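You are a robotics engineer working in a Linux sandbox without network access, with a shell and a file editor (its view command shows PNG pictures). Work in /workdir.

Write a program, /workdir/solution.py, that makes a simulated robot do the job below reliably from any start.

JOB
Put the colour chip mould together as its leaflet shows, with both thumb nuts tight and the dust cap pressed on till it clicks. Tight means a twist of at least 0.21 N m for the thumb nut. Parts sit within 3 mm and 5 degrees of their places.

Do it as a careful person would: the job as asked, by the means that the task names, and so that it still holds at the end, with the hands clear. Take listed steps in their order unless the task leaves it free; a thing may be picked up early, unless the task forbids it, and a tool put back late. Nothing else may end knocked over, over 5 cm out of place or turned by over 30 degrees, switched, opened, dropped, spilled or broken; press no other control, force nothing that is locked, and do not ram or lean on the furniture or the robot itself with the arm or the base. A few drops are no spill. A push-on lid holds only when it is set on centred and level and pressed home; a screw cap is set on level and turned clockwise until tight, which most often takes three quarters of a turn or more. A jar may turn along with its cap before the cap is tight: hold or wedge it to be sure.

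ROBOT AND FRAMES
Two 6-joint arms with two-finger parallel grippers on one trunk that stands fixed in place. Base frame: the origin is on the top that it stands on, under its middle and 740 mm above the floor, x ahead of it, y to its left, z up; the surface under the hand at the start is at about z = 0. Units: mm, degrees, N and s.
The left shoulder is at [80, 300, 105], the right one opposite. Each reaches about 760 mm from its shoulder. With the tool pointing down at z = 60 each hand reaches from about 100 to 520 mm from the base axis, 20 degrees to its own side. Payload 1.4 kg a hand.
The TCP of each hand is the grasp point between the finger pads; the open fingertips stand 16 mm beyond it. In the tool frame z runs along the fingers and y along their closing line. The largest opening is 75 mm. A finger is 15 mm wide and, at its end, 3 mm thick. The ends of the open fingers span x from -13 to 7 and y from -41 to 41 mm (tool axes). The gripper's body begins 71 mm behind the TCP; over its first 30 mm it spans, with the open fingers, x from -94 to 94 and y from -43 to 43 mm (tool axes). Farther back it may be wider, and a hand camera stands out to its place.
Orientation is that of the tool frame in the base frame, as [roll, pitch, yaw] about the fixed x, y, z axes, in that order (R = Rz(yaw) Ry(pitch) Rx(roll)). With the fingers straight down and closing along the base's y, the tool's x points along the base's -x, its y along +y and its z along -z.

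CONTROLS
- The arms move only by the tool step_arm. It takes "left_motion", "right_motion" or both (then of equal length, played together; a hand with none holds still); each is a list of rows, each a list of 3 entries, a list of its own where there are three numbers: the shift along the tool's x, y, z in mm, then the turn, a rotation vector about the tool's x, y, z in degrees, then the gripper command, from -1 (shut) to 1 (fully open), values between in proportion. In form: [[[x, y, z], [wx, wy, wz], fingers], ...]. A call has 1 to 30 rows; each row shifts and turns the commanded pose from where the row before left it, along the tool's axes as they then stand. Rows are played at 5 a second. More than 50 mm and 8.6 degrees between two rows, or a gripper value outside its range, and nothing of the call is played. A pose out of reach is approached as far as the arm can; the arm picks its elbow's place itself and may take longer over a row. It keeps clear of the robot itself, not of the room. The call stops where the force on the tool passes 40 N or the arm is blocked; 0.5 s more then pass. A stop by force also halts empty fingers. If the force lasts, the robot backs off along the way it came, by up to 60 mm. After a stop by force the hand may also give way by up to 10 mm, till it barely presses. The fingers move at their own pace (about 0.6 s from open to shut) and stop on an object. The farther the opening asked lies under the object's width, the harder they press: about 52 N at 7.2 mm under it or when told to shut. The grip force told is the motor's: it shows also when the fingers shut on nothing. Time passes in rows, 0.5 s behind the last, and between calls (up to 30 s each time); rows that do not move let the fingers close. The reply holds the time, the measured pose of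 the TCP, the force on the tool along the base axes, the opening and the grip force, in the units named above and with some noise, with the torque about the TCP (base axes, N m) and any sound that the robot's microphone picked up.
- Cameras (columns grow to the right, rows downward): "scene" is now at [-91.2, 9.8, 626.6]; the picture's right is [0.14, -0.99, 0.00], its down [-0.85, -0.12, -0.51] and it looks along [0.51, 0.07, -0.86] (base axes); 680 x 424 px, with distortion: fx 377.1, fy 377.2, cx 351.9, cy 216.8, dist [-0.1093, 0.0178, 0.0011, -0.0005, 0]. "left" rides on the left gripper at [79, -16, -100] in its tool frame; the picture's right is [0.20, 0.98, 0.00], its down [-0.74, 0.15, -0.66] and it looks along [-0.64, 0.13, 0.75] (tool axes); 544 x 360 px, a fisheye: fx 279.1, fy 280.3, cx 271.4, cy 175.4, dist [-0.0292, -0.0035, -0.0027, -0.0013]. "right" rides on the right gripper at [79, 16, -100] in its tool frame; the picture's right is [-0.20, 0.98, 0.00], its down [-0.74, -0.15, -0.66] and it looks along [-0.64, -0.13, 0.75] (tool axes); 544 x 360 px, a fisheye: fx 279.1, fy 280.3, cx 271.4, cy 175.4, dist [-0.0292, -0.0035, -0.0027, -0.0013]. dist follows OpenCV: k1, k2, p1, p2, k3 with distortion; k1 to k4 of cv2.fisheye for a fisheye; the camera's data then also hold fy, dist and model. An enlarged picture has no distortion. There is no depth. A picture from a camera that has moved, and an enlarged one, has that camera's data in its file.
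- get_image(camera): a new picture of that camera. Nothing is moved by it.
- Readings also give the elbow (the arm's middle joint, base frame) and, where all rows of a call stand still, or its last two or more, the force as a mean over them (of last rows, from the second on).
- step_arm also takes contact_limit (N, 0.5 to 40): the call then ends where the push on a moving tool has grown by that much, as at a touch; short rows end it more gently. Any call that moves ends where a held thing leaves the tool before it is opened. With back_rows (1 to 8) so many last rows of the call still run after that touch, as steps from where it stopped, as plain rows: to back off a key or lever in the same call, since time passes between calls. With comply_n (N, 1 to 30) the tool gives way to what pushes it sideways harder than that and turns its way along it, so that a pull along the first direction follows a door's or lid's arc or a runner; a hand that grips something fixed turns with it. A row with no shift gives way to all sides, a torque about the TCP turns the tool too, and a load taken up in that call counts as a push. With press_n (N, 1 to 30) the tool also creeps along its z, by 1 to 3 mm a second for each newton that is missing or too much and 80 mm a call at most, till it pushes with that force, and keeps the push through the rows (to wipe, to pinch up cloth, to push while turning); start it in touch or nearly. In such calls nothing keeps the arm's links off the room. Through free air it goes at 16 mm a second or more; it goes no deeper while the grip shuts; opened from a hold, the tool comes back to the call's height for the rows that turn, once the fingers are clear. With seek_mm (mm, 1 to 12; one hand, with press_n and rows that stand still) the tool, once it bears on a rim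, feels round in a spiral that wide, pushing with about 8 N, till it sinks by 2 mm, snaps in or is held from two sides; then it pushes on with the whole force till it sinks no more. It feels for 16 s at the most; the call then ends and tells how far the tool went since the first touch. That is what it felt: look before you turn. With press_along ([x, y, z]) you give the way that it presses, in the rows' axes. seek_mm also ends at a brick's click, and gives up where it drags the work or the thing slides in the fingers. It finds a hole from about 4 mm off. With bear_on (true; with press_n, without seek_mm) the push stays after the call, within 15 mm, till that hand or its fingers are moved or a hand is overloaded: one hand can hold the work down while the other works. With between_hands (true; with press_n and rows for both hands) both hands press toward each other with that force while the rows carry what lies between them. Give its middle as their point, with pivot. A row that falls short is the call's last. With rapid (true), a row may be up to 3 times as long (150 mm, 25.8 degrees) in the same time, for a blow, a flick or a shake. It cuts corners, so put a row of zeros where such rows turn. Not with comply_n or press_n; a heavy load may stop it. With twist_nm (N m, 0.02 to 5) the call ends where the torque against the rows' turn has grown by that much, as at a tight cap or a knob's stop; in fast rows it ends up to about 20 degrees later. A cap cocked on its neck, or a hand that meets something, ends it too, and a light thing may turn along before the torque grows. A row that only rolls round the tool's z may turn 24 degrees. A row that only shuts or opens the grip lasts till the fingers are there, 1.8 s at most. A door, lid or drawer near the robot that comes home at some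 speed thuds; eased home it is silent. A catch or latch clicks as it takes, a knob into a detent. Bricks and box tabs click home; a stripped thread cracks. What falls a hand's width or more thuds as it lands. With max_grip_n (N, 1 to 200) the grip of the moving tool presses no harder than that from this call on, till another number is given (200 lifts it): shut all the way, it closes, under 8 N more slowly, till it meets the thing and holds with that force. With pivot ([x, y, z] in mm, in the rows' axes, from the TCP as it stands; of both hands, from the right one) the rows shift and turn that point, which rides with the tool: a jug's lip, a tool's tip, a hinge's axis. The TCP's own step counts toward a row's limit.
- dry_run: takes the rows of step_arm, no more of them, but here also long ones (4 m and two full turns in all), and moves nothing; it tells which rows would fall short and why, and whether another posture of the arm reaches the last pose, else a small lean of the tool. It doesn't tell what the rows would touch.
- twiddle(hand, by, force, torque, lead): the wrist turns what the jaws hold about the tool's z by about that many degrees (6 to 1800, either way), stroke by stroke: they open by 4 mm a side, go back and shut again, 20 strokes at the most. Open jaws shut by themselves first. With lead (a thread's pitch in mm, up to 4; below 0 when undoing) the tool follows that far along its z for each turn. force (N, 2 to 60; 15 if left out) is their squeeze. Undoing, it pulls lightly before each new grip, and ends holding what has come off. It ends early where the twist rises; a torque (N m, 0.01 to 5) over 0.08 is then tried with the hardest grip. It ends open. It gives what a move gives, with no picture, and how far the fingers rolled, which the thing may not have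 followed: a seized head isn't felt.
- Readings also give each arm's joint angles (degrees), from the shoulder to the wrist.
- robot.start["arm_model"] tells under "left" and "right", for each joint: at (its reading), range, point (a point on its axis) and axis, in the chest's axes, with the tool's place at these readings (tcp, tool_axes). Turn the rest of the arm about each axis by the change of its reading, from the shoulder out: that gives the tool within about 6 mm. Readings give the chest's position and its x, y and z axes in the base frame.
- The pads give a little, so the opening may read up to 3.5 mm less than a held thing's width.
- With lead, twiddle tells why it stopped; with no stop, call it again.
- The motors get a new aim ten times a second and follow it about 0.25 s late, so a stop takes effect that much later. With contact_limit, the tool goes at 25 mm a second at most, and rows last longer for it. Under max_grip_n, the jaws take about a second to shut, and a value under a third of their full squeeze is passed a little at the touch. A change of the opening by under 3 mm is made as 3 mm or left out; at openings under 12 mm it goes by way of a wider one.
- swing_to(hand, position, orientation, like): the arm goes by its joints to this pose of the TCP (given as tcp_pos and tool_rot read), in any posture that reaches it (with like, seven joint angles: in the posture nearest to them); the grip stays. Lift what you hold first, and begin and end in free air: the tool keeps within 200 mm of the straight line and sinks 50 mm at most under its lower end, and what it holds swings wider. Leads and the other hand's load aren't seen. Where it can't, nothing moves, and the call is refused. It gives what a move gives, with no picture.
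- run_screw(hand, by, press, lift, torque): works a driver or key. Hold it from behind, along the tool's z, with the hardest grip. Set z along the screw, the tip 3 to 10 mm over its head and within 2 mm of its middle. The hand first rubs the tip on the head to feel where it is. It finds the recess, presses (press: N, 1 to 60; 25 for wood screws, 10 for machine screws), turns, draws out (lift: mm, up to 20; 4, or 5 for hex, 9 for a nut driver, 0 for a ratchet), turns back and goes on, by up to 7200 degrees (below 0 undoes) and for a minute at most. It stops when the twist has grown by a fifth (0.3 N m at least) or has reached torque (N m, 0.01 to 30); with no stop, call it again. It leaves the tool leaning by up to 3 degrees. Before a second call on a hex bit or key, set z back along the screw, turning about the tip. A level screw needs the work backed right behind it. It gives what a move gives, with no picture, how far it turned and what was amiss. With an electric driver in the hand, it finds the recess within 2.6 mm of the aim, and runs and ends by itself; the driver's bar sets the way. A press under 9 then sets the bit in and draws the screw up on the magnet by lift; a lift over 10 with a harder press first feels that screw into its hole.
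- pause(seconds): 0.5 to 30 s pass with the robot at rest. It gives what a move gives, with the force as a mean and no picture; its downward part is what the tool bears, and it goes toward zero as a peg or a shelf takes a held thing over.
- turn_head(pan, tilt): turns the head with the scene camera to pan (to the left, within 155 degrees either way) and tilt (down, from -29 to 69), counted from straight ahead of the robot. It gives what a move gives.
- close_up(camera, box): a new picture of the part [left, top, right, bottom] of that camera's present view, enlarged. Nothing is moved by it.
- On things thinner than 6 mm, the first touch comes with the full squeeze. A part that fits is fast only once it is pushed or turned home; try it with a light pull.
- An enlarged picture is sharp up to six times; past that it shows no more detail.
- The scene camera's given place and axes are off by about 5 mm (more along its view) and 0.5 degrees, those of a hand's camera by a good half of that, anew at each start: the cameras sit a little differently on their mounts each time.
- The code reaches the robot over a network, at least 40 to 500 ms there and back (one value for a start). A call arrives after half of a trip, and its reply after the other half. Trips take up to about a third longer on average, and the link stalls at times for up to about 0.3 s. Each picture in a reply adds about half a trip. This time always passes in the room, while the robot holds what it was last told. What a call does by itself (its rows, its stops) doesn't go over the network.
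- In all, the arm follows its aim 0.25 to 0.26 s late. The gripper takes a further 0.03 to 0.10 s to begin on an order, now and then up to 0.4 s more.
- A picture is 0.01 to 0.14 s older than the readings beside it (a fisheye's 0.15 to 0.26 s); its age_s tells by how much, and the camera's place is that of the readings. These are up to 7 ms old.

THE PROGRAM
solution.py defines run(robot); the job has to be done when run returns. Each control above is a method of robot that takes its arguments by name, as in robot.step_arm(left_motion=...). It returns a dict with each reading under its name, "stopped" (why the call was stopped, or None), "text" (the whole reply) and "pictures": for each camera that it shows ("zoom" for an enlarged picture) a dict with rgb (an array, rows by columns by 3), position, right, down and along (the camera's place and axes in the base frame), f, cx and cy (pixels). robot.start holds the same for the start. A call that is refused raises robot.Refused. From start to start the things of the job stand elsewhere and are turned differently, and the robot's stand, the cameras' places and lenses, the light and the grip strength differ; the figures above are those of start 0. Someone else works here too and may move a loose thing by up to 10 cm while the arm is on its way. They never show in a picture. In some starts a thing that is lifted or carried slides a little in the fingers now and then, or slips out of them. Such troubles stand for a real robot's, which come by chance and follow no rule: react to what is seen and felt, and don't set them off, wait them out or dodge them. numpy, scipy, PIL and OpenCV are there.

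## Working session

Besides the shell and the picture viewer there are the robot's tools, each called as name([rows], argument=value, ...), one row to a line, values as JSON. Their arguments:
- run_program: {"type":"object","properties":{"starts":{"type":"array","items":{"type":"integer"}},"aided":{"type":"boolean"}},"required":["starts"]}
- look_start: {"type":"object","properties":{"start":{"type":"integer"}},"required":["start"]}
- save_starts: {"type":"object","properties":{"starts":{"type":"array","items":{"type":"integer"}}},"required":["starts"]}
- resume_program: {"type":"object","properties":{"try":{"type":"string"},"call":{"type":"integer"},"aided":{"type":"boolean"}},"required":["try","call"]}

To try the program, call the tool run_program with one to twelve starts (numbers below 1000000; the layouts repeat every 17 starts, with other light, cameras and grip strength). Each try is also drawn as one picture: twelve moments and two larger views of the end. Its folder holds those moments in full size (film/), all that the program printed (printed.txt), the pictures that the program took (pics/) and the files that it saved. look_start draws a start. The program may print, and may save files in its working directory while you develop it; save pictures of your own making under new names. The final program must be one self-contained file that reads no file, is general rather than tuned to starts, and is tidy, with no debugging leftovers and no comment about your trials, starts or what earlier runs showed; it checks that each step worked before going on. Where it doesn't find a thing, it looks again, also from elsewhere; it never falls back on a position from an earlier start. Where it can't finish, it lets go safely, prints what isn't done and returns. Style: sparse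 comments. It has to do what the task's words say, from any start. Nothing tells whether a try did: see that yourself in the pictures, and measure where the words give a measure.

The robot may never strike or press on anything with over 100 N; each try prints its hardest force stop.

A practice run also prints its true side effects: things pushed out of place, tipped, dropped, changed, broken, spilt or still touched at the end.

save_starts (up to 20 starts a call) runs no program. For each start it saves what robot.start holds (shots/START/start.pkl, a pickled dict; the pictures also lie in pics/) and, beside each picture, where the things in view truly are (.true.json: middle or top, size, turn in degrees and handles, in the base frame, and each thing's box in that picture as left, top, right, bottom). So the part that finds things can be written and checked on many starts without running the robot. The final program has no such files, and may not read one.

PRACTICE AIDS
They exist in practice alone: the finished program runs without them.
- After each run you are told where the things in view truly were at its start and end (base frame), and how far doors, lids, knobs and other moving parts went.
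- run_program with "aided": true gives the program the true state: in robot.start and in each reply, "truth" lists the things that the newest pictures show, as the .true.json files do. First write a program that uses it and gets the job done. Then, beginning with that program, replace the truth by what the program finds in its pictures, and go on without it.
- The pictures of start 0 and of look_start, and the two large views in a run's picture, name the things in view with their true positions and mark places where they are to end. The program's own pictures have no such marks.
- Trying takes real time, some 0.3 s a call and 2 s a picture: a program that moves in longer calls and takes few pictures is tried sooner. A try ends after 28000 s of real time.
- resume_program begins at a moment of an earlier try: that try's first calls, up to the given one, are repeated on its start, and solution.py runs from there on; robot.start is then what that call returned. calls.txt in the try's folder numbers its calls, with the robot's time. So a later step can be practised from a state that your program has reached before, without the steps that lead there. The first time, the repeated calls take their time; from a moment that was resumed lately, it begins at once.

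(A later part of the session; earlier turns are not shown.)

```bash
cd /workdir && cat dev.py tscan.py mkstate.py z_state.py; cat src/c_vision.py
```

```text
import os
os.environ['OMP_NUM_THREADS']=os.environ['OPENBLAS_NUM_THREADS']='1'
import glob,pickle,json,sys,os
for _f in sorted(glob.glob('/workdir/src/*.py')): exec(compile(open(_f).read(),_f,'exec'),globals())
np.set_printoptions(suppress=True,linewidth=170,precision=2)
def load(f):
    p=json.load(open(f+'.json')); p['rgb']=cv2.imread(f+'.png')[:,:,::-1].copy(); return p
def draw(view,items,k=1,gain=1.0):
    im=np.clip(view.rgb*gain,0,255).astype(np.uint8)
    if k!=1: im=cv2.resize(im,None,fx=k,fy=k,interpolation=cv2.INTER_CUBIC)
    for it in items:
        shape,T=it[:2]; col=it[2] if len(it)>2 else (0,255,0)
        rows=view.outline(shape,T)
        if len(rows):
            for u,v in (view.pixels(apply(T,rows[:,:3]))+.5)*k-.5: im[int(round(v)),int(round(u))]=col
    return im
def montage(ims,out,cols=3,labels=None,scale=1):
    h=max(i.shape[0] for i in ims);w=max(i.shape[1] for i in ims)
    W=np.zeros((h*((len(ims)+cols-1)//cols),w*min(cols,len(ims)),3),np.uint8)
    for n,i in enumerate(ims):
        i=np.ascontiguousarray(i).astype(np.uint8)
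        if labels: cv2.putText(i,str(labels[n]),(4,16),0,.5/min(scale,1)**.5,(255,255,0),1)
        W[(n//cols)*h:(n//cols)*h+i.shape[0],(n%cols)*w:(n%cols)*w+i.shape[1]]=i
    if scale!=1: W=cv2.resize(W,None,fx=scale,fy=scale,interpolation=cv2.INTER_AREA)
    cv2.imwrite(out,W[:,:,::-1])
def rpose(r,h): return pose(r[h+'_tcp_pos'],Rotation.from_euler('xyz',r[h+'_tool_rot'],degrees=True).as_matrix())
class Fixed:
    def __init__(s,T): s.T=T;s.belief=Belief();s.lens_slots=[]
    def eye(s,x,lens): return s.T
def view_of(pic,eye=None): return View(pic,Fixed(camera_pose(pic) if eye is None else eye))
class FakeRobot:
    def __init__(s,n): s.start=pickle.load(open('/workdir/shots/%d/start.pkl'%n,'rb'))
KINDS={k.name:k for k in(RUNNER,INSERT,CORE_PIN,GUIDE_PIN,PLATE,NUT,BUSH,RING,CAP)}
def survey_log(n):
    return pickle.load(open(glob.glob('/workdir/runs/00[678]_start%d/log.pkl'%n)[0],'rb'))
def truth_of(n):
    D=survey_log(n); out=[]
    for th in [D['start']['truth']]+[e['r'].get('truth',[]) for e in D['log'] if 'r' in e]:
        for t in th:
            if 'centre' in t and not any(o['name']==t['name'] and norm(np.subtract(o['centre'],t['centre']))<4 for o in out): out.append(t)
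    return out
def truth_job(n):
    J=Job(FakeRobot(n)); th=truth_of(n)
    by=[t for t in th if t['name']=='top plate'][0]['centre'][1]+20
    J.board=J.add(BOARD,shift(315,by),0,0);J.add(LEAFLET,shift(497,by,2),0,0)
    for t in th:
        if 'yaw' not in t: continue
        T=pose(t['centre'],turn([0,0,t['yaw']]))
        if t['name']=='mould bolster': J.bolster=J.add(BOLSTER,raised(T,-12),1,1)
        elif t['name'] in KINDS: J.add(KINDS[t['name']],T@spin(y=t['tilt'] if KINDS[t['name']].turned else 0),3,5)
    return J
def loadstate(run,n):
    class U(pickle.Unpickler):
        def persistent_load(s,k): return None if k=='robot' else eval(k)
    return U(open(glob.glob('/workdir/runs/%s*/state_%s.pkl'%(run,n))[-1],'rb')).load()
import re
def pic_of(run,n):
    d=sorted(glob.glob('/workdir/runs/%s*'%run))[-1];c=d+'/thumbs.pkl'
    th=lambda f:cv2.resize(cv2.imread(f),(40,40),interpolation=cv2.INTER_AREA)[3:].astype(np.int16)
    if not os.path.exists(c): pickle.dump({f[:-4]:th(f) for f in glob.glob(d+'/pics/*zoom.png')},open(c,'wb'))
    T=pickle.load(open(c,'rb'));o=th(d+'/o%03d.jpg'%n)
    return min(T,key=lambda f:np.abs(T[f]-o).mean())
def state_before(run,n):
    d=sorted(glob.glob('/workdir/runs/%s*'%run))[-1];s=None
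    for l in open(d+'/log.txt'):
        if 'STATE' in l: s=l.split()[-1]
        if ' o%d '%n in l: break
    return loadstate(run,s or min(int(re.findall(r'state_(\d+)',f)[0]) for f in glob.glob(d+'/state_*')))
def replay(run,n,J=None):
    J=J or state_before(run,n);pic=load(pic_of(run,n))
    if pic['rgb'].shape[0]!=pic['rgb'].shape[1]: return J,View(pic,J.head)
    C=camera_pose(pic)
    def fitness(arm):
        T=C@inv(arm.seat);q=arm.chain.joints(T);return norm(twist_to(arm.chain.tool(q),T))+1e3*(arm.chain.slack(q)<-5)
    arm=min(J.arms,key=fitness);arm.stand(C@inv(arm.seat));return J,View(pic,arm)
def fresh(J):
    J.things[0].shape=STAND.shape;J.planner.spurned=[];J.misled=defaultdict(list);J.attempt=None;J.use=lambda a:None
    return J
_ASK=[0]
def _can(s,legs,*poses):
    _ASK[0]+=1;return True
def offline(): Arm.can=_can
def route(J,p,seats=None):
    import time
    seats=seats or [s for s in J.seats if s.kind is p.kind and not s.part]
    t=time.time();_ASK[0]=0;m=J.plan(p,seats)
    print(p.kind.name,p.T[:3,3],p.T[:3,2],'%.1fs'%(time.time()-t),'asked',_ASK[0])
    if m:
        T=p.T@m.take;G=m.goal@m.leave
        print('   ',m.arm.name,'cost %.1f own %.1f'%(m.cost,J.planner.own_cost(m.arm,T)),T[:3,3].round(),'z',T[:3,2],'x',T[:3,0],m.arm.joints(T).round(),'->',G[:3,3].round(),G[:3,2],m.goal[:3,2],m.seat,m.opening)
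    return m
from dev import *
import time
_c=Lookout.candidates;VERB=os.environ.get('V','')
def _cand(s,k,*a):
    r=_c(s,k,*a)
    if VERB and VERB in k.name+' all': print('  ',k.name,['%s %.2f/%.0f'%(f.T[:3,3].round().astype(int),f.score,f.evidence) for f,v in r[:k.count+3]])
    return r
Lookout.candidates=_cand
def offline(n):
    D=survey_log(n); R=FakeRobot(0); R.start=D['start']; J=Job(R)
    pics=[e['pic'] for e in D['log'] if e['tag'] in('scene','tile')]
    th=truth_of(n); by=[t for t in th if t['name']=='top plate'][0]['centre'][1]+20
    for arm in J.arms:
        h=np.degrees(np.arcsin(np.clip(by+200*arm.side,-300,300)/330))
        arm.stand(shift(60,300*arm.side)@spin(z=h)@shift(330,0,190)@spin(y=160))
    t0=time.time()
    first=View(D['start']['pictures']['scene'],J.head); J.locate_board(first); b0=J.board.T[:2,3]
    scene=View(pics[0],J.head)
    J.locate_board(scene); ok=J.observe(J.board,scene,0.45)
    L=J.add(LEAFLET,J.board.T@shift(182,0,2),(8,25,0),(0,0,3)); ok2=J.observe(L,scene,0.45)
    J.locate_cloths(scene)
    views=[View(p,J.head) for p in pics[1:]]
    J.locate_bolster(views)
    for k in PARTS: J.scan(k,views)
    out='%d t%.0f board0 %s board %s %s leaf %s %s |'%(n,time.time()-t0,np.round(b0-(315,by)),np.round(J.board.T[:2,3]-(315,by)),ok,np.round(L.T[:2,3]-(497,by)),ok2)
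    worst=0
    tb=[t for t in th if 'bolster' in t['name']][0]; off=J.bolster.T[:3,3]-(np.array(tb['centre'])-(0,0,12)); J.off=off
    for t in th:
        k=KINDS.get(t['name'],BOLSTER if 'bolster' in t['name'] else None)
        if not k: continue
        c=np.array(t['centre'])-(0,0,12*(k is BOLSTER))+off
        P=min((p for p in J.things if p.kind is k),key=lambda p:norm(p.T[:3,3]-c),default=None)
        if P is None or norm(P.T[:3,3]-c)>18: out+=' MISS %s %s'%(k.name,c.round()); continue
        tilt=angle(P.T[:3,2],UP); tt=t['tilt']
        if len(k.alike)==48: tilt=min(tilt,180-tilt); tt=min(tt,180-tt)
        worst=max(worst,norm(P.T[:3,3]-c))
        if abs(tilt-tt)>10: out+=' tilt %s %d/%d'%(k.name,tilt,tt)
        elif k is INSERT and abs((np.degrees(np.arctan2(P.T[1,0],P.T[0,0]))-t['yaw']+180)%360-180)>10: out+=' yaw insert'
    print(out,'n',len(J.things),'worst %.0f'%worst,flush=True)
    ims=[]
    for v in [scene]+views[::-1]:
        v.eye=J.head.eye(J.belief.x,v.lens); v.block([])
        im=draw(v,[(p.shape,p.T,(0,255,0) if p.kind in PARTS else (255,0,255)) for p in J.things[1:] if p.kind is not CLOTH])
        m=v.cover([s.points for p in J.things if p.kind is CLOTH for s in p.shape.solids]+[b for a in J.arms for b in a.bodies()]+[s.points for s in STAND.shape.solids[2:]])
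        im[m]=im[m]*.6+(0,90,0); ims.append(im)
    montage(ims[1:],'v/s%d.png'%n,3,scale=.85); montage(ims[:1],'v/w%d.png'%n,1)
    return J,views
if __name__=='__main__':
    for n in sys.argv[1:]: offline(int(n))
import sys,glob,zlib,base64
f=glob.glob('runs/%s*/state_%s.pkl'%(sys.argv[1],sys.argv[2]))[-1]
open('z_state.py','w').write('\n_STATE=%r\n'%base64.b64encode(zlib.compress(open(f,'rb').read(),9)));print(f)

_STATE=b'eNrsvGdUVM+WPkzOKCCC5ChBVHKGU01OknNGgiBIEBCQJFEQkJxBRHKWJKDCKVAUAVERUEAkJwmSRAkC7/3PvDgf7pp1L7Pu+s39MPWhu1f3qVVdu/beT+1dz64QvLTLRFj/0eJw1d1tU3V5Q1ODUnni8D3dbd29U51wdeMIbB1uXHe4lhpHIP+fH46fwfZLjaNxu+XqcfuytZ27p8Nl11s3vK9f9fS8ejs1jsza08HO3c3L2/OWnXdqSmoc/n88mRpH6Gb/n4+kpGpgRaYqYNumRqXqpfJoYGssRaY6kcXh23vf9nD4f11wrkmk3ov+z19x47BlUrW0tNSP/tb+40UDyzvV9p68DiEW1uym9lZD2iSM2YyYCFMjb39RgPXuISlVe5JSIlNLzwCYer1y2OP6FFb/XA0yQ16C7xRHA4L8k+BFbcOpvfzP8FKss/rT8wMA7/Nwt5ojRXvl0MalndIpcJ/zTntoRDeYYe/p0770HAwGM6Y2vC0G98rswbOnyVAomvltD20ezGzMe/DCPga0IfsFTwoLAdb/34ZnBkXINh8DKZvqX3QWsbA9P1zsMvEMmJfIo4ylaoat7opCKjdnADtR+1rfQ5r2dIbUHUz/qXbFSgwRW88+2FLyXrJ59w4olunJOdbPwxDSzPMHUnZwQsucoeYcVvuAnjtfxPk6ODPLLPEleB0aiX/c1yksg8FWZ99/nhqGnTUV5wt9G8BE7tO3KS8n4OxC4trou2L44KVrQQ36CoRhfx3j9sJv72xU2+GMaINz/JrSBvbfQXXgxayP0kno4kWLTp9iG/D1zmX3u5cUoEXgDdtIj2Z4eVSgVcK5Ae4a1zwdH2lBj+drfoZKzss5F8S7qLn8KncG9INJp4JJN0Cr/9tH8WACQONR12DuWeCUsRv40BSr3dPh85hmwxzkbKJuIY5bgzeWT+u70XWD2u5yZoKAeej/+oFjo5YNfC2clcB3DYXusuf8paPWYce7+qYW8x/A/U29ujT/PJx2gTJMK4uAdyt7Rcum54/8/6/97zTRWfIW8kW3E6/D0SnJ7rh1Q3jSftIhF3XsE81P3A/x+clBW6Vw4v+ZG752g2xN9MTjQWtK1h1qnxOPx1Apu/Ko0fPE/aTmx3WWa6+fuJ+TxfL5t2RpJ+6XsZNFIO0XdmK5fJbqIT7nlHTifjo5/kXasxkn/p8Wi3uxDVyh//Z+Yu8cUfLmoM6J5ULxEfn5rSzpxPOTm1xx5X7sCFP/hqxx2DqpTqROp/4fSDtR/IFojaW7qU7n7smzPibACvtays4ZQYzBoyOc/2nYBGkqzTVR3xdg64fILEpqD+6plL5elOmG94pc11xT22Fey90pbudy6Jc9rHeurBzYV+7MTmAqod7UdBNdsDdUL80KErG0BRN29VdxuOOhZM7gZ/d+S0jy0OS85iUM4NSczRvatAEmlG+1rzDqw7VZcS2lJGV4uTC6536twJ/pCrg4RyrdcIaMJnOrzCpWoFFpdjNrOQTyXF3ElhQJglT53wd9k25DXS95Fum4Efj5S7nfu745iLtmjpFQyACMqt+nzJuDwWW55FknklggY/lyTXaJDxRF/jQ/y+MEEuyY2wLzwoAad+TdDBxj4LvUExCx7wnM7/zs9hA1hCOXTJNYLS+AnLsljVScJaD98UeZMNECyOwsManOmgikerGY7bNTwUWWsPrGM5HghkglXnWzHFAWzT1lto5BpGWevfbyZASMpAtqqvg/kWDDV5JiTfKAfTw0RLRWG4hfS89VZ/BHjuermuqgS7x8A/htjcu40OqCOGETnuWuKECprL5MYnUb0F4pSW9Jug4NHkflXmf5DFhuqUQ85ZiDD049Ti0fq4GsciyLBpOJICR2MBONSIDYBhQ7pFFc4CqvlfgQhRmUVCm7g3c+Ar7MpA5N+ekBnHztqwjP3oJGbI4CBSLy4MXertTKgum/ypxC/ofPh/y7m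vHstvDREf4CDBUOQx7uV0PuNQnHh7IhAK9scnT82g0Ya3q2QUn6HggNPjNKkPPojxxzNjy/jb+RApgboTmRlBLQ1tLtiPIbNnhVqVKfaC4ExiNS8eLxOOFFyRJNrytsIJZfrf8zwzr6D+Txd/KaqXs1xvJFBOq8Fzz19gcGsscrbFH6XoYrMdXCm9l+oDaXRHtFxARMuxqIhPYHwmumtwgLItQBT2LYZA26ilSpqtZfRjZgqrygNL9qP/j4cvpD5UQBXOqqSCb6WAjB1KXhru182CqMv2ksxw6El/x/pzxQAIJPWtR6HTZgZuDWLjVhC3RbGPDHGgkAPhrfS1Ta0qE0+QpFhn8l9K3J2dp0ZgFo6mtgbAPAUNMvE/dZN+gX9+FNxVsjiPR/LBP47gGXSp3YF1uvA4Msj3yb58Fw0lZikJVbADDzPuwhDyKH9PgcoXEm3GB7NeuahpITwL/NqO58UR4mtCl/7gk2gt1D0hXnPguDHz9+Z2KIHqGWNzou8MmiyEVexqysG3+TT8pa44VZY5gZbkO1wu0M7iqgOdOVmmDZtXnw/iNe6GRNaC0R3oJqB4QfpTXjghPqZ0gr4Yh7Yfk35PRSdWMdpTa4lzJsT9IiAj0GRNdaijmgW1rnFboCAUCbPTqH++ICnH/AnvqtNhkNZBC4f0hGC05oHyHL326SPHNiBsEzgXdy35IC21xRYankaUT9vYJ5NhQFOaDJ3EhbAAp7WyQMzLBC/P23tdE3UtHbdp4jn6a+ISfUs5APc/1ptqJz6F9tf+skyGT6J2UgEPOjWCdIEpBNt4WRuV2HVybVsJmt9SHe4ku93eXbwKPv2ed8YjaYtM6T2No1gNYaHC4qqkvDa3UtAXdMGIFkelfH1C8t+K3rc7jyO11Ie/7AGc9FEhoRPGq/eroI+c5J/klL6xSUSCsooTTzhnLLfu88SA1B/lwvyzt3R8CXOj84dHgVJq63C+S9VILVGxUBvE3RKKuXXt4ewXv0GEf1cv2GIj2xMB5c7gP1gp3QzCGHesylFeiu+FPvrvkBf4t3ChIlKWAaM17pyFsIikL6b38RjAQCYtbM7EkFsIlpjC9jPhlYikoUOiwHQxWejekPHJkgrhETduu6MmDXTHjloGYCfhm/bMu4pgtIUvNHC+Qk4HdOu4uC1xzAM5eG1q8ayn+2HeG9hk8voQKgZP1OWbaCAxgIfXEp79tNGGhbyUBg4AdqdFja/PEMoNLvbdx7o2Nw0f4ibtDOOwBu9a//ZGyF86fofn6z8wJanz/4IJhkSGRJFRsqxANxRBcuspnchM3bGYYjrmqgibl891mKH8g3vRpDHnIZ/ExRsJX5aAZSdyosJNlp4MrDs+QUccGwm1yogR4NBEoDNcN8w6kwlf/nt0inIJCx4FijYZQMn4nSvX+Vdhe032a71N0igObaoHQm3vtINh+1J+3iJBKXO2pzwDmFvNVNCaASIoGExAv3qqk8/+jlqk6Rw+K9K5CFfhCLvAWBnk82MhRu2YCibgZlxXopYPMwoo1YyhVg0pUf719egLmpc2HPmyJBxsi3qL69DpiT9LNLTfA+7BS7Y+0xHglfYqoZKJp20Hlr15unc/UAHk0YXUurA8g3f/6bFd8ShovOc3bcMQLSkg9esq5i4Acs52aDDycPL/6HOBryP8TT/zW8dS/wqeVrbALmpHV/U8Q5YPuI5E5SXB18cz6ThDzJE5qo10z1fQ+AEtWqQS1X/yuskHA2WlBe14HsjVoilCgL5NeJ7W+7aQjGEJjR9UYa2NDTXTBzkIRpuSwY3dOkMCSBPT3ycAU5qV+l/dKSc8foHMg1yhoRihOFIcQXfkuGYWBUIpfX9i8LUIKz6LVQagtEmG+5ryapAze3jIVUeQxkGquT6C/YRTKur4lu5s4DZSM3haqHX8F2jv9qcU0r1NnikBRrKISQdXiBsLYEnHaaKBlr3UTvfLn2tvPrBTCanrvDNPYZlN30b3+9sAAMd5L4VnieQ0rDKKtSrFpYYP47WJc3DUTTPrFW22GFWFViYpOy4sCYtFFe2VwCtFiylr3XoIVCUdN8el+1QaMD+ZRGvyWo7SWkTYlWBf6FMT6fXCkBduBlyztCKwgrwQLr3WfCQGKGwHD0qyGk/pzhNDqlBYmetiSJk2iBvY5q9oGgMyCkrHk3wboSeaCfUtUlv4WmZnJE5Nw8D1XLfstJ2jqDVK5PpX7bumBn8vndc1iGcN3imt+8pAZMWruGK76ciBQ+ujNSSrWJnnT/1yE88K7THQceJWGfl9hXhWF27yz8uTYRiq2Hrvd+iwLRlCi+wlVjwFuUSBROdx7wL3yWwJ4LQZLP0EYny2HDE+p9SPQB9TitMzUcfM//tL5eEqhF7c8Puc0gFCLrVAz6DvDKx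lRxyg9xqHc0kauGbQG/jGAUJ/YakK8538PwwongP2mXf9rX27z2W8HE8K+2P91Twvd2sySBfDlYEfIUh1XiWkEcC0KgnHcp+sflq7CSrK5vMUsa4lwJTQuMxMCQ+kHOAI5aVItoMy2nbA8dvPCmij79FGigCXLWTFeCX1Rzm9BCKRj85cmXZ1vSUKXe+qqWWDaifutavaMnPqRISqF6kSAAZd6omg5ZqsNZi9u2KimqsHWGXXGgTR2MLvigE1t60I/+zIYcZT7ypLskXhDi/YlHj3G0eqLsbxtYLExC1JHc3eosIKj2NaIdEw8jV72skmyD4XKPyAybZCaE2/L8K0/9QQ1r1exX5VQwndMerlIZC9PoL0STPQwBV41+gei2eNjTfrfB2YwOJHJgVcvzycBfuwt6UoIXobr/m+cPFrhA1bwoJ6OrBdTSUibp4BP/sz/rOe9hakDMDhYPd1VZ+FThxG4aU5mAEqAYU4kZn1IDH4kSTL9qqAFSovOXrBL6QXC+TSBDWQcce2o1GHC+EMxudX9tyYmA1U1vwy08QmFP0kfXS+rM4MktMuvFGBfg0I87IaNpBY28toprxDygoJz40wcKqpBLQqBCatQQilsueEWTC4Cw9BJjXHZHME9fB0Qm7kDeO7Fe0+mpoPvRoU0+kgQB7ic3M+NQIPoOa51eIgySYL8P0u2jRXYqlYNm5cdRHHuW1ctBnaj8csZ9rx0hGOkuj5ji/EIai7D3Sg7t/vjNn41nEmopFcD+mbPxWGsyIJeedGK4VheWsa4M+imbw1wj2162YnuYIVJoICg6BkRm6AYvHd0Clyq07wTZFQKpWL930sF3ALrRGddSdgtedlw1FnYfRXRkc5WIpMYQ4+pUzFKEAmz9nWtEo3UFkBCBLYEEIaiVtvUx8OAb+hnDZraqNf2v2nf+28aZ/9N2MzCVhTs+A/ra3d5/s/kF3pORjc8ajQKqXuJ5PP0xMO7UxCIm0xYqBDtelMm++0ePP4Felkg/OWD18GFtoxULJMG5zVj8URraGlnLSetdAbmR5lM7JNKA522ukTEGF+SmOixGFQ+h/1188N/J15e7gKP8ixWQJ2UqhpuKgOY5VzoHoQKgemK13RugAfISrFeZCpUgsTRB5rlNHrj7ior6V50YIBy1NkNlB5F4bzvq2skv8HFX1SlGyiWoY5NolEExBG3fg3MytFHQh4mcof6bO8gunWYoDxIFGbgBZNbbFqCbMKp+62cBFHpT2FiitQyz+A5lu/q6YZnTdWO86ATYh7lGqJzAAqPm+gbp1HjARwoxKx3eq2AspWeHxEwQrG0P0Gxfn0W/PxT4fWCqA6gLfAibJnUgAdvrErdvp0FY3eL5j4YIKOnYy9fR2UA0npvW0UfJQUb8sR+LNYYAj34uZemVBQjXhz6OPdrwhWSg7X6eFNS8eWmedbwRFRvd6/a12ECSs/ZKzOIE4Eq8wt1qFUP40URPh4rHGAjd+zI9U6QCOLU0Y5+7KcHcW6YSph9bUI6ndzKTJPH+2fj0z+8/qlaik+1/I7R8/sQaFy6CVp/l0y0XMFCsC6cD76wwsE9jNvglKQarnvuw2bhRgMCCGcRe7x4qZf3AZK4M5x+N93fjM+7iPnkRfAaIESdcX7Q8A64Is2zYfWSF14TrOwe59IHx6D0v+zVugIWwx2Fm1MBIHDtplncRyh8dlfzI5e/G+4f73Xci5DjhhGR/eVr4uj13rsgwBkbIrRjeIRcGgw1kesYHGOBFKv7NWFER7G/Mh3GgT9B14e4ICioBUBNfoqc7Po2kBanx2K98QUL4PPse6l2E24KO3UznVYE7bs3Y51g58NyKYu0rDj/ADvHAjaDJR5+n5gmQ+JKDgE+4BsNEtNB/1bTLqAwD1g8ln3K3KoIzyf3FAzoMMFxClJEzGANKJBYLJUbTUJvuGzUFl7D+5HWP49FjHF2NDC+a3ggHNwMrOR3NL0B3X5yrr2VxINnVJiuFFmH4oFgQKngZg5CWF3JpVechR/aDQ1oufnipTHuro1UTzFl86O79IgRnbO1c/HPPghI+NZqx+8uI/eTsdWGTX0je1NsFD6UVtC7vqRy+NRZsNDf9LYlZ+OPPpbBus5ZbbSLxGQVNh3t4gJ6HAa98nQ+qHrnaB7OIAaMdwsiSW4sIa2H2fawwTmj46evF53WuMOVKwH2HaQd4X0aENUHPEKoKvHCjDrSAi+Sv+ntmK5DmR5OG/Kp0oD0I/TThyQCL5L9fE/dmhHutp+9lbxDAt2Rpd5/jE0EqZ+0GkXAsUH4Vkjek0gIPNCBEsvsQTSBKsQ9rkQMvbA+GtfVUYGhVi/tLNyXArLPMeEBDA1efcJNdVGtvs1KPS0+Zf4gYMLJG+QyloznwG7NO0SbKSF9zbyj9E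Bm4/ph8fgbnD55S8y0GLI6QgWczGgIhjb+QnsRK5xvDTMBMqs9sx5kC5jsLPlZmOw3DOXAhpZULsOEVuEeEygFL2zZhQQkXmHoXZDUGqQHJac7KCi8TmJbzhs/kQw7Cf1r6ZQLhHnJ7mVtpiYUQkjCFl4ZxEMH8DwfKDRlbaIMAZluu529yr8sk+cy2+L+Np/+2OJwf++CrTYASvFoYrHtmwB/OHXJ2TtNpgRZlVmkyextYQGIY70PIB6++Vvnwkonnj7+J5yGZtHnUj7< truncated 310858 characters >+qXFIWhdOzJZ8WutGzX4AsVJ7S+9/uOvPJt9ZvXOSyZ0PZWdv8uWdSu//qnMky8f/uwt17SHXxx87ybn5eJti6/Kzv/Ks5kRvxu2et4Lp2ffs/esOV86cn7fVWO3/9VB39k9O/S/Pj5x7FNnZc97YejOx+d6f9lXllz66X9fv963jsw1Mt/37p7h+fe1s3dGfc+I7mWdTU3LciPQM3xRY1tbZ+8hPxzWvXDc/wXs5iKp'
# ---------------------------------------------------------------- seeing

def camera_pose(data):
    axes = np.column_stack([data['right'], data['down'], data['along']])
    return pose(data['position'], Rotation.from_matrix(axes).as_matrix())


def to_pixels(lens, X):
    """Pixels of points that are given in the camera's frame."""
    x = X[:, :2] / np.maximum(X[:, 2:], 1.0)
    k = lens.get('dist')
    if k is not None:
        r = norm(x, axis=1, keepdims=True) + 1e-9
        if lens.get('model') == 'fisheye':
            t = np.arctan(r)
            x = x / r * t * (1 + k[0] * t ** 2 + k[1] * t ** 4 + k[2] * t ** 6 + k[3] * t ** 8)
        else:
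            r = np.minimum(r, 1.6)
            x = x * (1 + k[0] * r ** 2 + k[1] * r ** 4)
    return x * (lens['f'], lens.get('fy', lens['f'])) + (lens['cx'], lens['cy'])


def slopes(picture):
    """Products of a picture's slopes along x and y, summed over its colours."""
    gx, gy = (cv2.Sobel(picture, cv2.CV_32F, *d) / 8 for d in ((1, 0), (0, 1)))
    return [(a * b).sum(2) for a, b in ((gx, gx), (gx, gy), (gy, gy))]


class View:
    """A picture, its camera, and the bodies that may hide things in it."""

    def __init__(self, data, camera):
        self.lens, self.camera = data, camera
        self.block([])
        self.eye = camera.eye(camera.belief.x, data)
        self.rgb = np.asarray(data['rgb'])
        self.size = np.array(self.rgb.shape[1::-1])
        self.grain = max(0.5, float(np.median(norm(np.diff(self.tone, axis=1), axis=2))))

    @property
    @lru_cache(2)
    def tone(self):
        return cv2.GaussianBlur(np.sqrt(np.float32(self.rgb) + 12) * 20, (0, 0), 0.8)

    def pixels(self, X):
        return to_pixels(self.lens, apply(inv(self.eye), np.atleast_2d(X)))

    def ray(self, uv):
        """The direction to a pixel of an enlarged picture."""
        return unit(self.eye[:3, :3] @ np.r_[(uv - (self.lens['cx'], self.lens['cy'])) / self.lens['f'], 1])

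    def at_height(self, point, z):
        """The point at height z that is seen behind or before this one."""
        eye = self.eye[:3, 3]
        return eye + (point - eye) * (z - eye[2]) / (point[..., 2:] - eye[2])

    @property
    @lru_cache(2)
    def tints(self):
        hue, depth, light = cv2.split(cv2.cvtColor(cv2.blur(np.float32(self.rgb) / 255, (3, 3)), cv2.COLOR_RGB2HSV))
        tints = {'brass': (np.abs(hue - 50) < 18) & (depth > 0.35), 'orange': (np.abs(hue - 23) < 13) & (depth > 0.5),
                 'red': (np.abs(hue - 180) > 166) & (depth > 0.38),
                 'black': (light < 0.33) | (light < 0.55 * np.percentile(light, 90)) & (depth < 0.3)}
        tints['steel'] = ~np.any([tints['brass'], tints['orange'], tints['red'], light < 0.15], 0)
        tints['blue'] = (np.abs(hue - 215) < 25) & (depth > 0.3) & (light > 0.25)
        return tints

    def cover(self, bodies, margin=0):
        """A mask of where these convex bodies, given by their corners, lie in the picture."""
        mask = np.zeros(self.rgb.shape[:2], np.uint8)
        for points in bodies:
            points = points[apply(inv(self.eye), points)[:, 2] > 20]
            if len(points):
                hull = cv2.convexHull(np.clip(self.pixels(points), -2e4, 2e4).astype(np.int32))
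                cv2.fillConvexPoly(mask, hull, 1)
                cv2.polylines(mask, [hull], True, 1, 1 + int(2 * margin))
        return mask > 0

    def patches(self, colour, z):
        """The convex outlines at height z of the large patches of a colour on the table, the largest first."""
        x, y = np.meshgrid(np.arange(-50, 560, 2.0), np.arange(-760, 760, 2.0))
        uv = self.pixels(np.c_[x.ravel(), y.ravel(), np.full(x.size, z)]).reshape(*x.shape, 2)
        plan = cv2.remap(self.tints[colour].astype(np.uint8), uv.astype(np.float32), None, cv2.INTER_NEAREST)
        plan = cv2.morphologyEx(plan, cv2.MORPH_OPEN, np.ones((3, 3)))
        rims = [rim for rim in cv2.findContours(plan, cv2.RETR_EXTERNAL, cv2.CHAIN_APPROX_SIMPLE)[0]
                if cv2.contourArea(rim) > 1200]
        return [(2 * cv2.convexHull(rim)[:, 0] + (x[0, 0], y[0, 0])).astype(np.float32)
                for rim in sorted(rims, key=cv2.contourArea, reverse=True)]

    def knots(self, mask, size):
        """Pixels round which sharp edges of several directions crowd within the mask, the clearest first."""
        xx, xy, yy = slopes(self.tone - cv2.GaussianBlur(self.tone, (0, 0), 2.5))
        weight = mask * (xx + yy) / (xx + yy + (2 + 2 * self.grain) ** 2) * (xx + yy > (1 + self.grain) ** 2)
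        bent = weight * np.array([xx + yy, xx - yy, 2 * xy]) / (xx + yy + 1e-6)
        step = max(1, int(size / 5))
        total, a, b = (cv2.GaussianBlur(cv2.blur(layer, (step, step))[::step, ::step], (0, 0), size / step,
                                        borderType=cv2.BORDER_CONSTANT) for layer in bent.astype(np.float32))
        crowd = (total - np.hypot(a, b)) * size
        peaks = np.argwhere((crowd >= cv2.dilate(crowd, np.ones((5, 5)))) & (crowd > 0.15))
        return step * peaks[np.argsort(-crowd[tuple(peaks.T)])][:, ::-1]

    def inside(self, uv, border=3):
        return ((uv > border) & (uv < self.size - 1 - border)).all(-1)

    def scale(self, points):
        """Pixels to a mm at a point, or amid several."""
        return self.lens['f'] / max(apply(inv(self.eye), points)[..., 2].mean(), 1.0)

    def block(self, things):
        placed = [(solid, T) for shape, T in ((thing.shape, thing.T) for thing in things) for solid in shape.solids]
        self.blockers = [(solid, inv(T)) for solid, T in placed]
        self.balls = np.reshape([(*apply(T, solid.middle), solid.radius) for solid, T in placed], (-1, 4))

    def outline(self, shape, T, blocked=True):
        eye = self.eye[:3, 3]
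        rows = shape.outline(apply(inv(T), eye))
        X = apply(T, rows[:, :3])
        seen = self.inside(self.pixels(X))
        if blocked and seen.any():
            middle = X[seen].mean(0)
            ray, to = unit(middle - eye), self.balls[:, :3] - eye
            aside = norm(to - np.outer(to @ ray, ray), axis=1) - self.balls[:, 3]
            for i in np.flatnonzero(aside < norm(X[seen] - middle, axis=1).max() + 1):
                solid, back = self.blockers[i]
                seen &= ~solid.hides(apply(back, eye), apply(back, X), 0.4)
        return rows[seen]

    def trace(self, rows, T):
        """Pixels, normals and weights of outline rows; edges seen end-on count less."""
        X = apply(T, rows[:, :3])
        uv = self.pixels(X)
        along = self.pixels(apply(T, rows[:, :3] + 0.1 * rows[:, 3:6])) - uv
        weight = rows[:, 6] * np.minimum(1, norm(along, axis=1) / (0.1 * self.scale(X)))
        return uv, unit(along)[:, ::-1] * (1, -1), weight

    def crossings(self, uv, normal, reach):
        """Offsets along each normal and how clear an edge peaks there (0 to 1)."""
        d = np.arange(-reach - 2, reach + 2.01, 0.5)
        profile = 0
        for t in (-2, -1, 0, 1, 2):
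            at = (uv + t * normal[:, ::-1] * (1, -1))[:, None] + d[:, None] * normal[:, None]
            profile = profile + cv2.remap(self.tone, at.astype(np.float32), None, cv2.INTER_LINEAR,
                                          borderMode=cv2.BORDER_REPLICATE)
        slope = norm(profile[:, 3:] - profile[:, :-3], axis=2) / 7.5
        a, b, c = slope[:, :-2], slope[:, 1:-1], slope[:, 2:]
        offset = d[1:-4] + 0.75 + 0.25 * np.clip((c - a) / (2 * b - a - c + 1e-6), -1, 1)
        return offset, np.where((b >= a) & (b > c), b * b / (b * b + (1.2 + self.grain) ** 2), 0)

    @lru_cache(4)
    def edge_maps(self, shrink):
        """How clear an edge lies near each pixel of the shrunk picture, for twelve normals."""
        xx, xy, yy = slopes(cv2.resize(self.tone, None, fx=1 / shrink, fy=1 / shrink, interpolation=cv2.INTER_AREA))
        maps = []
        for a in np.arange(12) * np.pi / 12:
            across = np.maximum((xx - yy) * np.cos(2 * a) + 2 * xy * np.sin(2 * a) - 0.6 * (xx + yy), 0)
            clear = (across / (across + 0.4 * (2.5 + self.grain) ** 2)).astype(np.float32)
            maps.append(cv2.GaussianBlur(clear, (0, 0), 0.7) - 0.5 * cv2.blur(clear, (9, 9)))
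        return np.array(maps)

    @lru_cache(2)
    def padded_maps(self, shrink, pad):
        return np.pad(self.edge_maps(shrink), ((0, 0), (pad, pad + 1), (pad, pad + 1)))


def spread(T, shifts, turns):
    """Covariance of a twist of T from standard deviations along and about the outer axes."""
    R = np.kron(np.eye(2), T[:3, :3])
    return R.T @ np.diag(np.r_[np.broadcast_to(shifts, 3), np.broadcast_to(turns, 3)] ** 2.0) @ R


class Fit:
    """A pose, how much of its outline is borne out (0 to 1), and what the pictures alone say of it."""

    def __init__(self, T, score=0.0, seen=0.0, info=np.zeros((6, 6)), pull=np.zeros(6)):
        self.T, self.score, self.seen, self.info, self.pull = T, score, seen, info, pull
        self.evidence = seen * (score - 0.5)


def gleam(shape, T, view):
    """A bonus or penalty: a lying guide pin has faint sides, but bright streaks along it that end with it."""
    if shape is not GUIDE_PIN.shape or abs(T[2, 2]) > 0.3:
        return 0.0
    r, _, h = GUIDE_PIN.half
    s, t = np.meshgrid(np.linspace(-0.6, 0.6, 15) * r, np.r_[-h - 7, np.linspace(-0.8, 0.8, 7) * h, h + 7])
    across = unit(np.cross(T[:3, 2], T[:3, 3] - view.eye[:3, 3]))
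    uv = view.pixels(T[:3, 3] + np.outer(s, across) + np.outer(t, T[:3, 2])).reshape(*s.shape, 2)
    strip = cv2.remap(view.tone, np.float32(uv), None, cv2.INTER_LINEAR, borderMode=cv2.BORDER_REPLICATE).mean(2)
    strip -= strip.mean(1, keepdims=True)
    streaks = np.median(strip[1:-1], 0)
    beyond = np.clip(strip[[0, -1]] @ streaks / (streaks @ streaks + 1e-6), 0, 1).mean()
    ridge = np.abs(np.diff(streaks)).sum() - abs(streaks[0] - streaks[-1])
    return 0.4 * (ridge / (ridge + 80) * (1 - beyond) - 0.4)


def refine(shape, T, view, prior, cov, off=1.0):
    """Moves the pose T, whose edges may be off by some mm, till they lie on those of the view."""
    stiffness, rows = np.linalg.inv(cov), view.outline(shape, T)
    if len(rows) < 6:
        return Fit(T)
    scale = view.scale(apply(T, rows[:, :3]))
    fine = max(0.8, 0.17 * scale)
    for width in (*np.geomspace(max(off * scale, 2 * fine), fine, 7), fine):
        rows = view.outline(shape, T)
        if len(rows) < 6:
            return Fit(T)
        uv, normal, weight = view.trace(rows, T)
        offset, clear = view.crossings(uv, normal, np.ceil(2.5 * width))
        likely = clear * np.exp(-0.5 * (offset / width) ** 2)
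        best = np.arange(len(uv)), likely.argmax(1)
        J = np.column_stack([((view.pixels(apply(moved(T, d), rows[:, :3])) - uv) * normal).sum(1)
                             for d in 0.01 * np.eye(6)]) / 0.01
        w = weight * likely[best] * min(1, 40 / weight.sum()) / (0.5 * width) ** 2
        info, pull = J.T @ (J * w[:, None]), J.T @ (w * offset[best])
        step = np.linalg.solve(info + stiffness, pull + stiffness @ twist_to(T, prior))
        T = moved(T, step)
    score = np.average(likely[best], weights=weight) + gleam(shape, T, view)
    return Fit(T, score, weight.sum() * shape.step, info, pull - info @ step)


def shaken(fit, fitted, merit, enough):
    """Starts a middling fit anew from near by, since it may have caught the wrong one of two close rims."""
    for nudge in np.random.default_rng(0).normal(0, np.repeat([0.7, 4], 3), (20, 6)):
        if 0.38 < fit.score < enough:
            fit = max(fit, fitted(moved(fit.T, nudge), 0.5), key=merit)
    return fit


def slide(shape, T, view, reach, grid, blocked=True):
    """The two best (score, pose) pairs when the shape is slid up to reach mm across the view."""
    rows = view.outline(shape, T, blocked)
    if len(rows) < 6:
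        return []
    length = rows[:, 6].sum() * shape.step
    rows = rows[::1 + len(rows) // 120]
    scale = view.scale(apply(T, rows[:, :3]))
    shrink = int(np.clip(round(scale * grid), 1, 10))
    uv, normal, weight = view.trace(rows, T)
    n = 4 * int(np.ceil(reach * scale / shrink / 4))
    maps = view.padded_maps(shrink, n)
    bins = np.round(np.arctan2(normal[:, 1], normal[:, 0]) * 12 / np.pi).astype(int) % 12
    weight = weight / (np.bincount(bins, weight)[bins] + 1e-6) ** 0.25
    score = np.zeros((2 * n + 1, 2 * n + 1), np.float32)
    for (u, v), b, w in zip(np.round((uv + 0.5) / shrink - 0.5).astype(int), bins, weight / weight.sum()):
        score += w * maps[b, v:v + 2 * n + 1, u:u + 2 * n + 1]
    peaks = np.argwhere(score >= cv2.dilate(score, np.ones((5, 5))))
    hits = [(score[v, u], pose(view.eye[:3, :3] @ np.array([u - n, v - n, 0]) * shrink / scale) @ T)
            for v, u in peaks[np.argsort(-score[tuple(peaks.T)])[:12]]]
    return sorted((((score + gleam(shape, T, view)) * length ** 0.5, T) for score, T in hits), key=lambda hit: -hit[0])[:2]


def grid_for(kind):
    return float(np.clip(kind.radius / 14, 0.8, 2.0))


def sweep(kind, shape, guesses, view, reach, count=7):
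    """Likely poses of a part that lies about as in one of the guesses, up to reach mm from it; six lead."""
    hits = [(score, pose(view.at_height(T[:3, 3], guess[2, 3]), T[:3, :3])) for guess in guesses
            for score, T in slide(shape, guess, view, reach, grid_for(kind), False)]
    poses = [T for _, T in sorted(hits, key=lambda hit: -hit[0])]
    level = [i for i in range(2, len(poses)) if np.abs(poses[i][2, :3]).max() > 0.99][:3]
    others = [T for i, T in enumerate(poses[:count]) if i > 1 and i not in level]
    return [T for T in poses if T[2, 2] > 0.99][:1] + poses[:2] + [poses[i] for i in level] + others


def polish(kind, shape, hits, view, favourite=None, fully=True):
    """The best fit that the hits lead to; in doubt an upright one, or one that lies like the favourite fit."""
    def fitted(T, off, height):
        prior = pose(view.at_height(T[:3, 3], height), T[:3, :3])
        cov = spread(prior, (4, 4, 3), 10)
        cov[5, 5] *= 0.01 if kind.turned else 1
        return refine(shape, prior, view, prior, cov, off)

    def merit(fit):
        alike = favourite is not None and kind.turn_between(fit.T, favourite.T) < 25
        return fit.evidence + 0.1 * kind.radius * ((fit.T[2, 2] > 0.8) + 2 * alike)

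    fits = [fitted(T, 1.2 * grid_for(kind), T[2, 3]) for T in hits] + [favourite] * bool(favourite)
    best = max(fits, key=merit, default=Fit(np.eye(4)))
    if fully and fits and len(kind.faces) > 1:
        height = best.T[2, 3]
        best = shaken(best, lambda T, off: fitted(T, off, height), merit, 0.78)
        best = max([best, *(fitted(best.T @ spin(*flip), 0.5, best.T[2, 3]) for flip in 180 * np.eye(3))], key=merit)
    return best
```

```bash
cd /workdir && cat z_debug.py; cat tsurvey.py
```

```text
# ---- dev only: logging
import time as _time, pickle as _pickle
_N=[0];_LOG=open('log.txt','w');_T0=_time.time()
np.set_printoptions(suppress=True,linewidth=200,precision=1)
def _p(*a): print('%5.0f'%(_time.time()-_T0),*a,file=_LOG,flush=True)
def _save(view,items,label):
    im=np.clip(view.rgb,0,255).astype(np.uint8)
    for shape,T,col in items:
        rows=view.outline(shape,T)
        if len(rows):
            for u,v in view.pixels(apply(T,rows[:,:3])): im[int(round(v)),int(round(u))]=col
    im=np.ascontiguousarray(im[:,:,::-1]);_N[0]+=1
    cv2.putText(im,'%d %s'%(_N[0],label),(4,18),0,.6,(0,255,255),1);cv2.imwrite('o%03d.jpg'%_N[0],im,[1,92]);return _N[0]
def _wrap(cls,name,after=None,before=None):
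    f=getattr(cls,name)
    def g(self,*a,**k):
        if before: before(self,*a,**k)
        r=f(self,*a,**k)
        if after: after(r,self,*a,**k)
        return r
    setattr(cls,name,g)
_TR=[[]]
def _tr(kind,T):
    c=[t for t in _TR[0] if 'centre' in t and kind.name in t['name']]
    if not c: return ''
    t=min(c,key=lambda t:norm(T[:3,3]-t['centre']));return 'TRUE %s t%s y%s'%(np.array(t['centre']).astype(int),t.get('tilt'),t.get('yaw'))
def _match(fit,self,thing,view):
    T=thing.T;d=twist_to(T,fit.T);R=T[:3,:3]
    n=_save(view,[(thing.shape,T,(255,0,0)),(thing.shape,fit.T,(0,255,0))],'%s %.2f'%(thing.kind.name,fit.score))
    _p('  o%d %s score %.2f seen %.0f sur %.0f d'%(n,thing.kind.name,fit.score,fit.seen,fit.surprise),R@d[:3],R@d[3:],'at',fit.T[:3,3],_tr(thing.kind,fit.T))
_wrap(Belief,'match',_match)
_polish=polish
def polish(kind,shape,hits,view,favourite=None,fully=True):
    flips=fully
    fit=_polish(kind,shape,hits,view,favourite,flips)
    if isinstance(view.camera,Arm) and flips and (favourite is not None or fit.score>.6):
        n=_save(view,[(shape,fit.T,(0,255,0))],'polish %s %.2f'%(kind.name,fit.score))
        _p('  o%d polish %s %.2f'%(n,kind.name,fit.score),fit.T[:3,3],'axis',fit.T[:3,2]*10,_tr(kind,fit.T))
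    return fit
def _plan(m,self,part,*a):
    if m is None: return _p('plan NONE',part.kind.name,part.T[:3,3],part.T[:3,2]*10)
    T=part.T@m.take;G=m.goal@m.leave
    _p('plan',part.kind.name,m.arm.name,'cost %.1f'%m.cost,'from',T[:3,3],'z',T[:3,2]*10,'to',G[:3,3],'z',G[:3,2]*10,'seat',m.seat,m.opening)
_wrap(Planner,'plan',_plan)
_wrap(Arm,'grip',lambda r,s,o,*a:_p('  grip',s.name,o,'->',s.opening,s.reply[s.name+'_grasp_force']))
def _go(r,s,T,*a,**k): _p('  go',T[:3,3],'miss',s.T[:3,3]-T[:3,3],turn_of(s.T[:3,:3]@T[:3,:3].T),'lag',s.lag)
_wrap(Arm,'go',_go)
_wrap(Hands,'height',lambda r,s,arm,seat:_p('  height %.1f'%r,'off',apply(inv(seat.T),arm.load.T[:3,3])[:2],'F',arm.reply[arm.name+'_contact_force']))
_trace=Arm.trace
def trace(s,poses,step=25.0,still=1,**o):
    _trace(s,poses,step,still,**o)
    if step==3 and still==2: _p('  bear',s.T[:3,3],'aim',poses[-1][:3,3],'F',s.force)
Arm.trace=trace
_wrap(Hands,'stir',before=lambda s,arm,T,r,k:_p('  stir',r))
_wrap(Hands,'check_load',lambda r,s,arm,v:_p('  held',arm.load.local[:3,3],'axis',arm.load.local[:3,2]*57.3))
def _inst(r,s,view,part,seat,*a): _p('INSTALLED' if seat.part else 'NOT SEATED',part.kind.name,twist_to(seat.T,part.T),'clock',view.camera.reply['clock'],'call',_CALLS[0])
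_wrap(Hands,'confirm',_inst)
import traceback as _tb
_wrap(Job,'recover',before=lambda s,t:_p('TROUBLE',t,'call',_CALLS[0],'in',[f.name for f in _tb.extract_tb(t.__traceback__) if f.name not in('g','<lambda>','build')],*([] if isinstance(t,Failed) else ['BUG',''.join(_tb.format_exception(t))])))
_CALLS=[0]
class _Count:
    def __init__(s,r): s._r=r
    def __getattr__(s,n):
        f=getattr(s._r,n)
        if n in('start','Refused'): return f
        def g(*a,**k):
            _CALLS[0]+=1;r=f(*a,**k)
            if r.get('pictures'): _TR[0]=r.get('truth') or []
            return r
        return g
_run=run
_STATE=None
class _P(_pickle.Pickler):
    def persistent_id(s,o):
        if isinstance(o,_Count): return 'robot'
        if isinstance(o,(type,Kind)):
            return next((k for k,v in globals().items() if v is o and k[0]!='_'),None)
        if isinstance(o,Shape):
            return next((k+'.shape' for k,v in globals().items() if isinstance(v,Kind) and v.shape is o),None)
def _dump(job,tag):
    job.calls=_CALLS[0]
    for c in (job.head,*job.arms):
        c.lens=dict(c.lens);c.lens['rgb']=np.zeros(c.lens['rgb'].shape,np.uint8)
    for a in job.arms: a.reply={k:v for k,v in a.reply.items() if k not in('pictures','truth')}
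    with open('state_%d.pkl'%_CALLS[0],'wb') as f: _P(f).dump(job)
    _p('STATE',tag,_CALLS[0])
def run(robot):
    robot=_Count(robot)
    if _STATE is None: return _run(robot)
    import io,zlib,base64
    class U(_pickle.Unpickler):
        def persistent_load(s,k): return robot if k=='robot' else eval(k)
    job=U(io.BytesIO(zlib.decompress(base64.b64decode(_STATE)))).load();_CALLS[0]=job.calls
    if isinstance(job.misled,list):
        job.misled=defaultdict(list)
        for t in job.belief.things: t.sighted,t.misses=False,0
    job.__dict__.setdefault('unseen',{})
    try: _resumed(job)
    except Failed as t: print('Not done:',t)
def _resumed(job): job.build();job.withdraw()
_LAST=[None]
def _step(r,s):
    key=(r and r[0],sum(bool(x.part) for x in s.seats))
    if key!=_LAST[0] and s.base.part and not any(a.load for a in s.arms): _LAST[0]=key;_dump(s,r and r[0])
_wrap(Job,'next_step',_step)
_wrap(Nut,'look',lambda r,s:_p('  nut turned %.0f z %.2f'%(s.turned,s.part.local[2,3])))
_wrap(Nut,'tighten',lambda r,s:_p('TIGHT',s.arm.name,s.span,'turned %.0f'%s.turned,_TW[-14:]))
_TW=[]
_wrap(Arm,'note',lambda r,s,reply:_TW.append(reply[s.name+'_ft_torque'][2]))
_wrap(Job,'press',lambda r,s,cap,seat:_p('PRESS',cap.kind.name,s.clicked,twist_to(seat.T,cap.T)[:3],'tilt %.1f'%angle(cap.T[:3,2],seat.T[:3,2])))
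_wrap(Job,'review',lambda r,s:_p('REVIEW',[bool(x.part) for x in s.seats[:7]]))
_wrap(Job,'withdraw',before=lambda s:_p('END',s.next_step() and s.next_step()[0],'cpu %.0f'%_time.process_time(),'clock',s.arms[0].reply['clock'],'calls',_CALLS[0]))
_TROUBLES=[0]
def _cap(s,t):
    _TROUBLES[0]+=1
    if _TROUBLES[0]>_MAXT: _p('END too many troubles','cpu %.0f'%_time.process_time());raise SystemExit('too many troubles')
_MAXT=16
_wrap(Job,'recover',before=_cap)
def _note(r,s,reply):
    for line in reply.get('text','').split('\n'):
        if 'heard' in line: _p('  SOUND',line,reply[s.name+'_contact_force'])
    if reply.get('stopped'): _p('  STOPPED',reply['stopped'])
_wrap(Arm,'note',_note)
_wrap(Hands,'calibrate',lambda r,s,arm:_p('CAL',arm.name,s.belief.x[arm.lens_slots]))
def _truthcheck(r,s):
    th=[t for t in s.robot.get_image(camera='scene').get('truth',[]) if 'centre' in t]
    tb=[t for t in th if 'bolster' in t['name']]
    out='SURVEY missing %s'%[k.name for k in PARTS if s.missing(k)]
    if tb:
        off=s.bolster.T[:3,3]-(np.array(tb[0]['centre'])-(0,0,12));out+=' off %s'%off
        for p in s.loose(*PARTS):
            d=min([norm(p.T[:3,3]-off-t['centre']) for t in th if t['name']==p.kind.name]+[999])
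            if d>15: out+=' FALSE %s %s'%(p.kind.name,p.T[:3,3])
    _p(out)
_wrap(Job,'survey',_truthcheck)
def _scanned(r,s,kind,views,*a,**k):
    if views and isinstance(views[0].camera,Head): _p('scan',kind.name,len(views),[p.T[:3,3].round().tolist() for p in s.loose(kind)])
_wrap(Lookout,'scan',_scanned)
from dev import *
import time
VERB=os.environ.get('V','')
_c=Lookout.candidates
def _cand(s,k,*a):
    r=_c(s,k,*a)
    if VERB and VERB in k.name+' all': print('  ',k.name,['%s %.2f/%.0f'%(f.T[:3,3].round().astype(int),f.score,f.evidence) for f,v in r[:k.count+3]])
    return r
Lookout.candidates=_cand
def check(run):
    d=glob.glob('runs/'+run)[0];n=min(int(re.findall(r'state_(\d+)',f)[0]) for f in glob.glob(d+'/state_*'))
    J=fresh(loadstate(run,n));L=int(run.split('start')[1])%17
    fs=[f[:-4] for f in sorted(glob.glob(d+'/pics/*zoom.png')) if int(os.path.basename(f)[:3])<=n+2]
    views=[View(load(f),J.head) for f in fs][6:]
    J.things=[t for t in J.things if t.kind not in PARTS[1:]];t0=time.time()
    for k in PARTS[1:]: J.scan(k,views)
    try: th=truth_of(L)
    except IndexError: print(run,[(p.kind.name,p.T[:3,3].round()) for p in J.loose(GUIDE_PIN)]);return
    tb=[t for t in th if 'bolster' in t['name']][0]; off=J.bolster.T[:3,3]-(np.array(tb['centre'])-(0,0,12));out='%s L%d %d views %.0fs'%(run,L,len(views),time.time()-t0)
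    for t in th:
        k=KINDS.get(t['name'])
        if not k: continue
        c=np.array(t['centre'])+off
        P=min((p for p in J.things if p.kind is k),key=lambda p:norm(p.T[:3,3]-c),default=None)
        if P is None or norm(P.T[:3,3]-c)>18: out+=' MISS %s %s'%(k.name,c.round()); continue
        tilt=angle(P.T[:3,2],UP); tt=t['tilt']
        if len(k.alike)==48: tilt=min(tilt,180-tilt); tt=min(tt,180-tt)
        if abs(tilt-tt)>10: out+=' tilt %s %d/%d'%(k.name,tilt,tt)
    print(out,flush=True)
for r in sys.argv[1:]: check(r)
```

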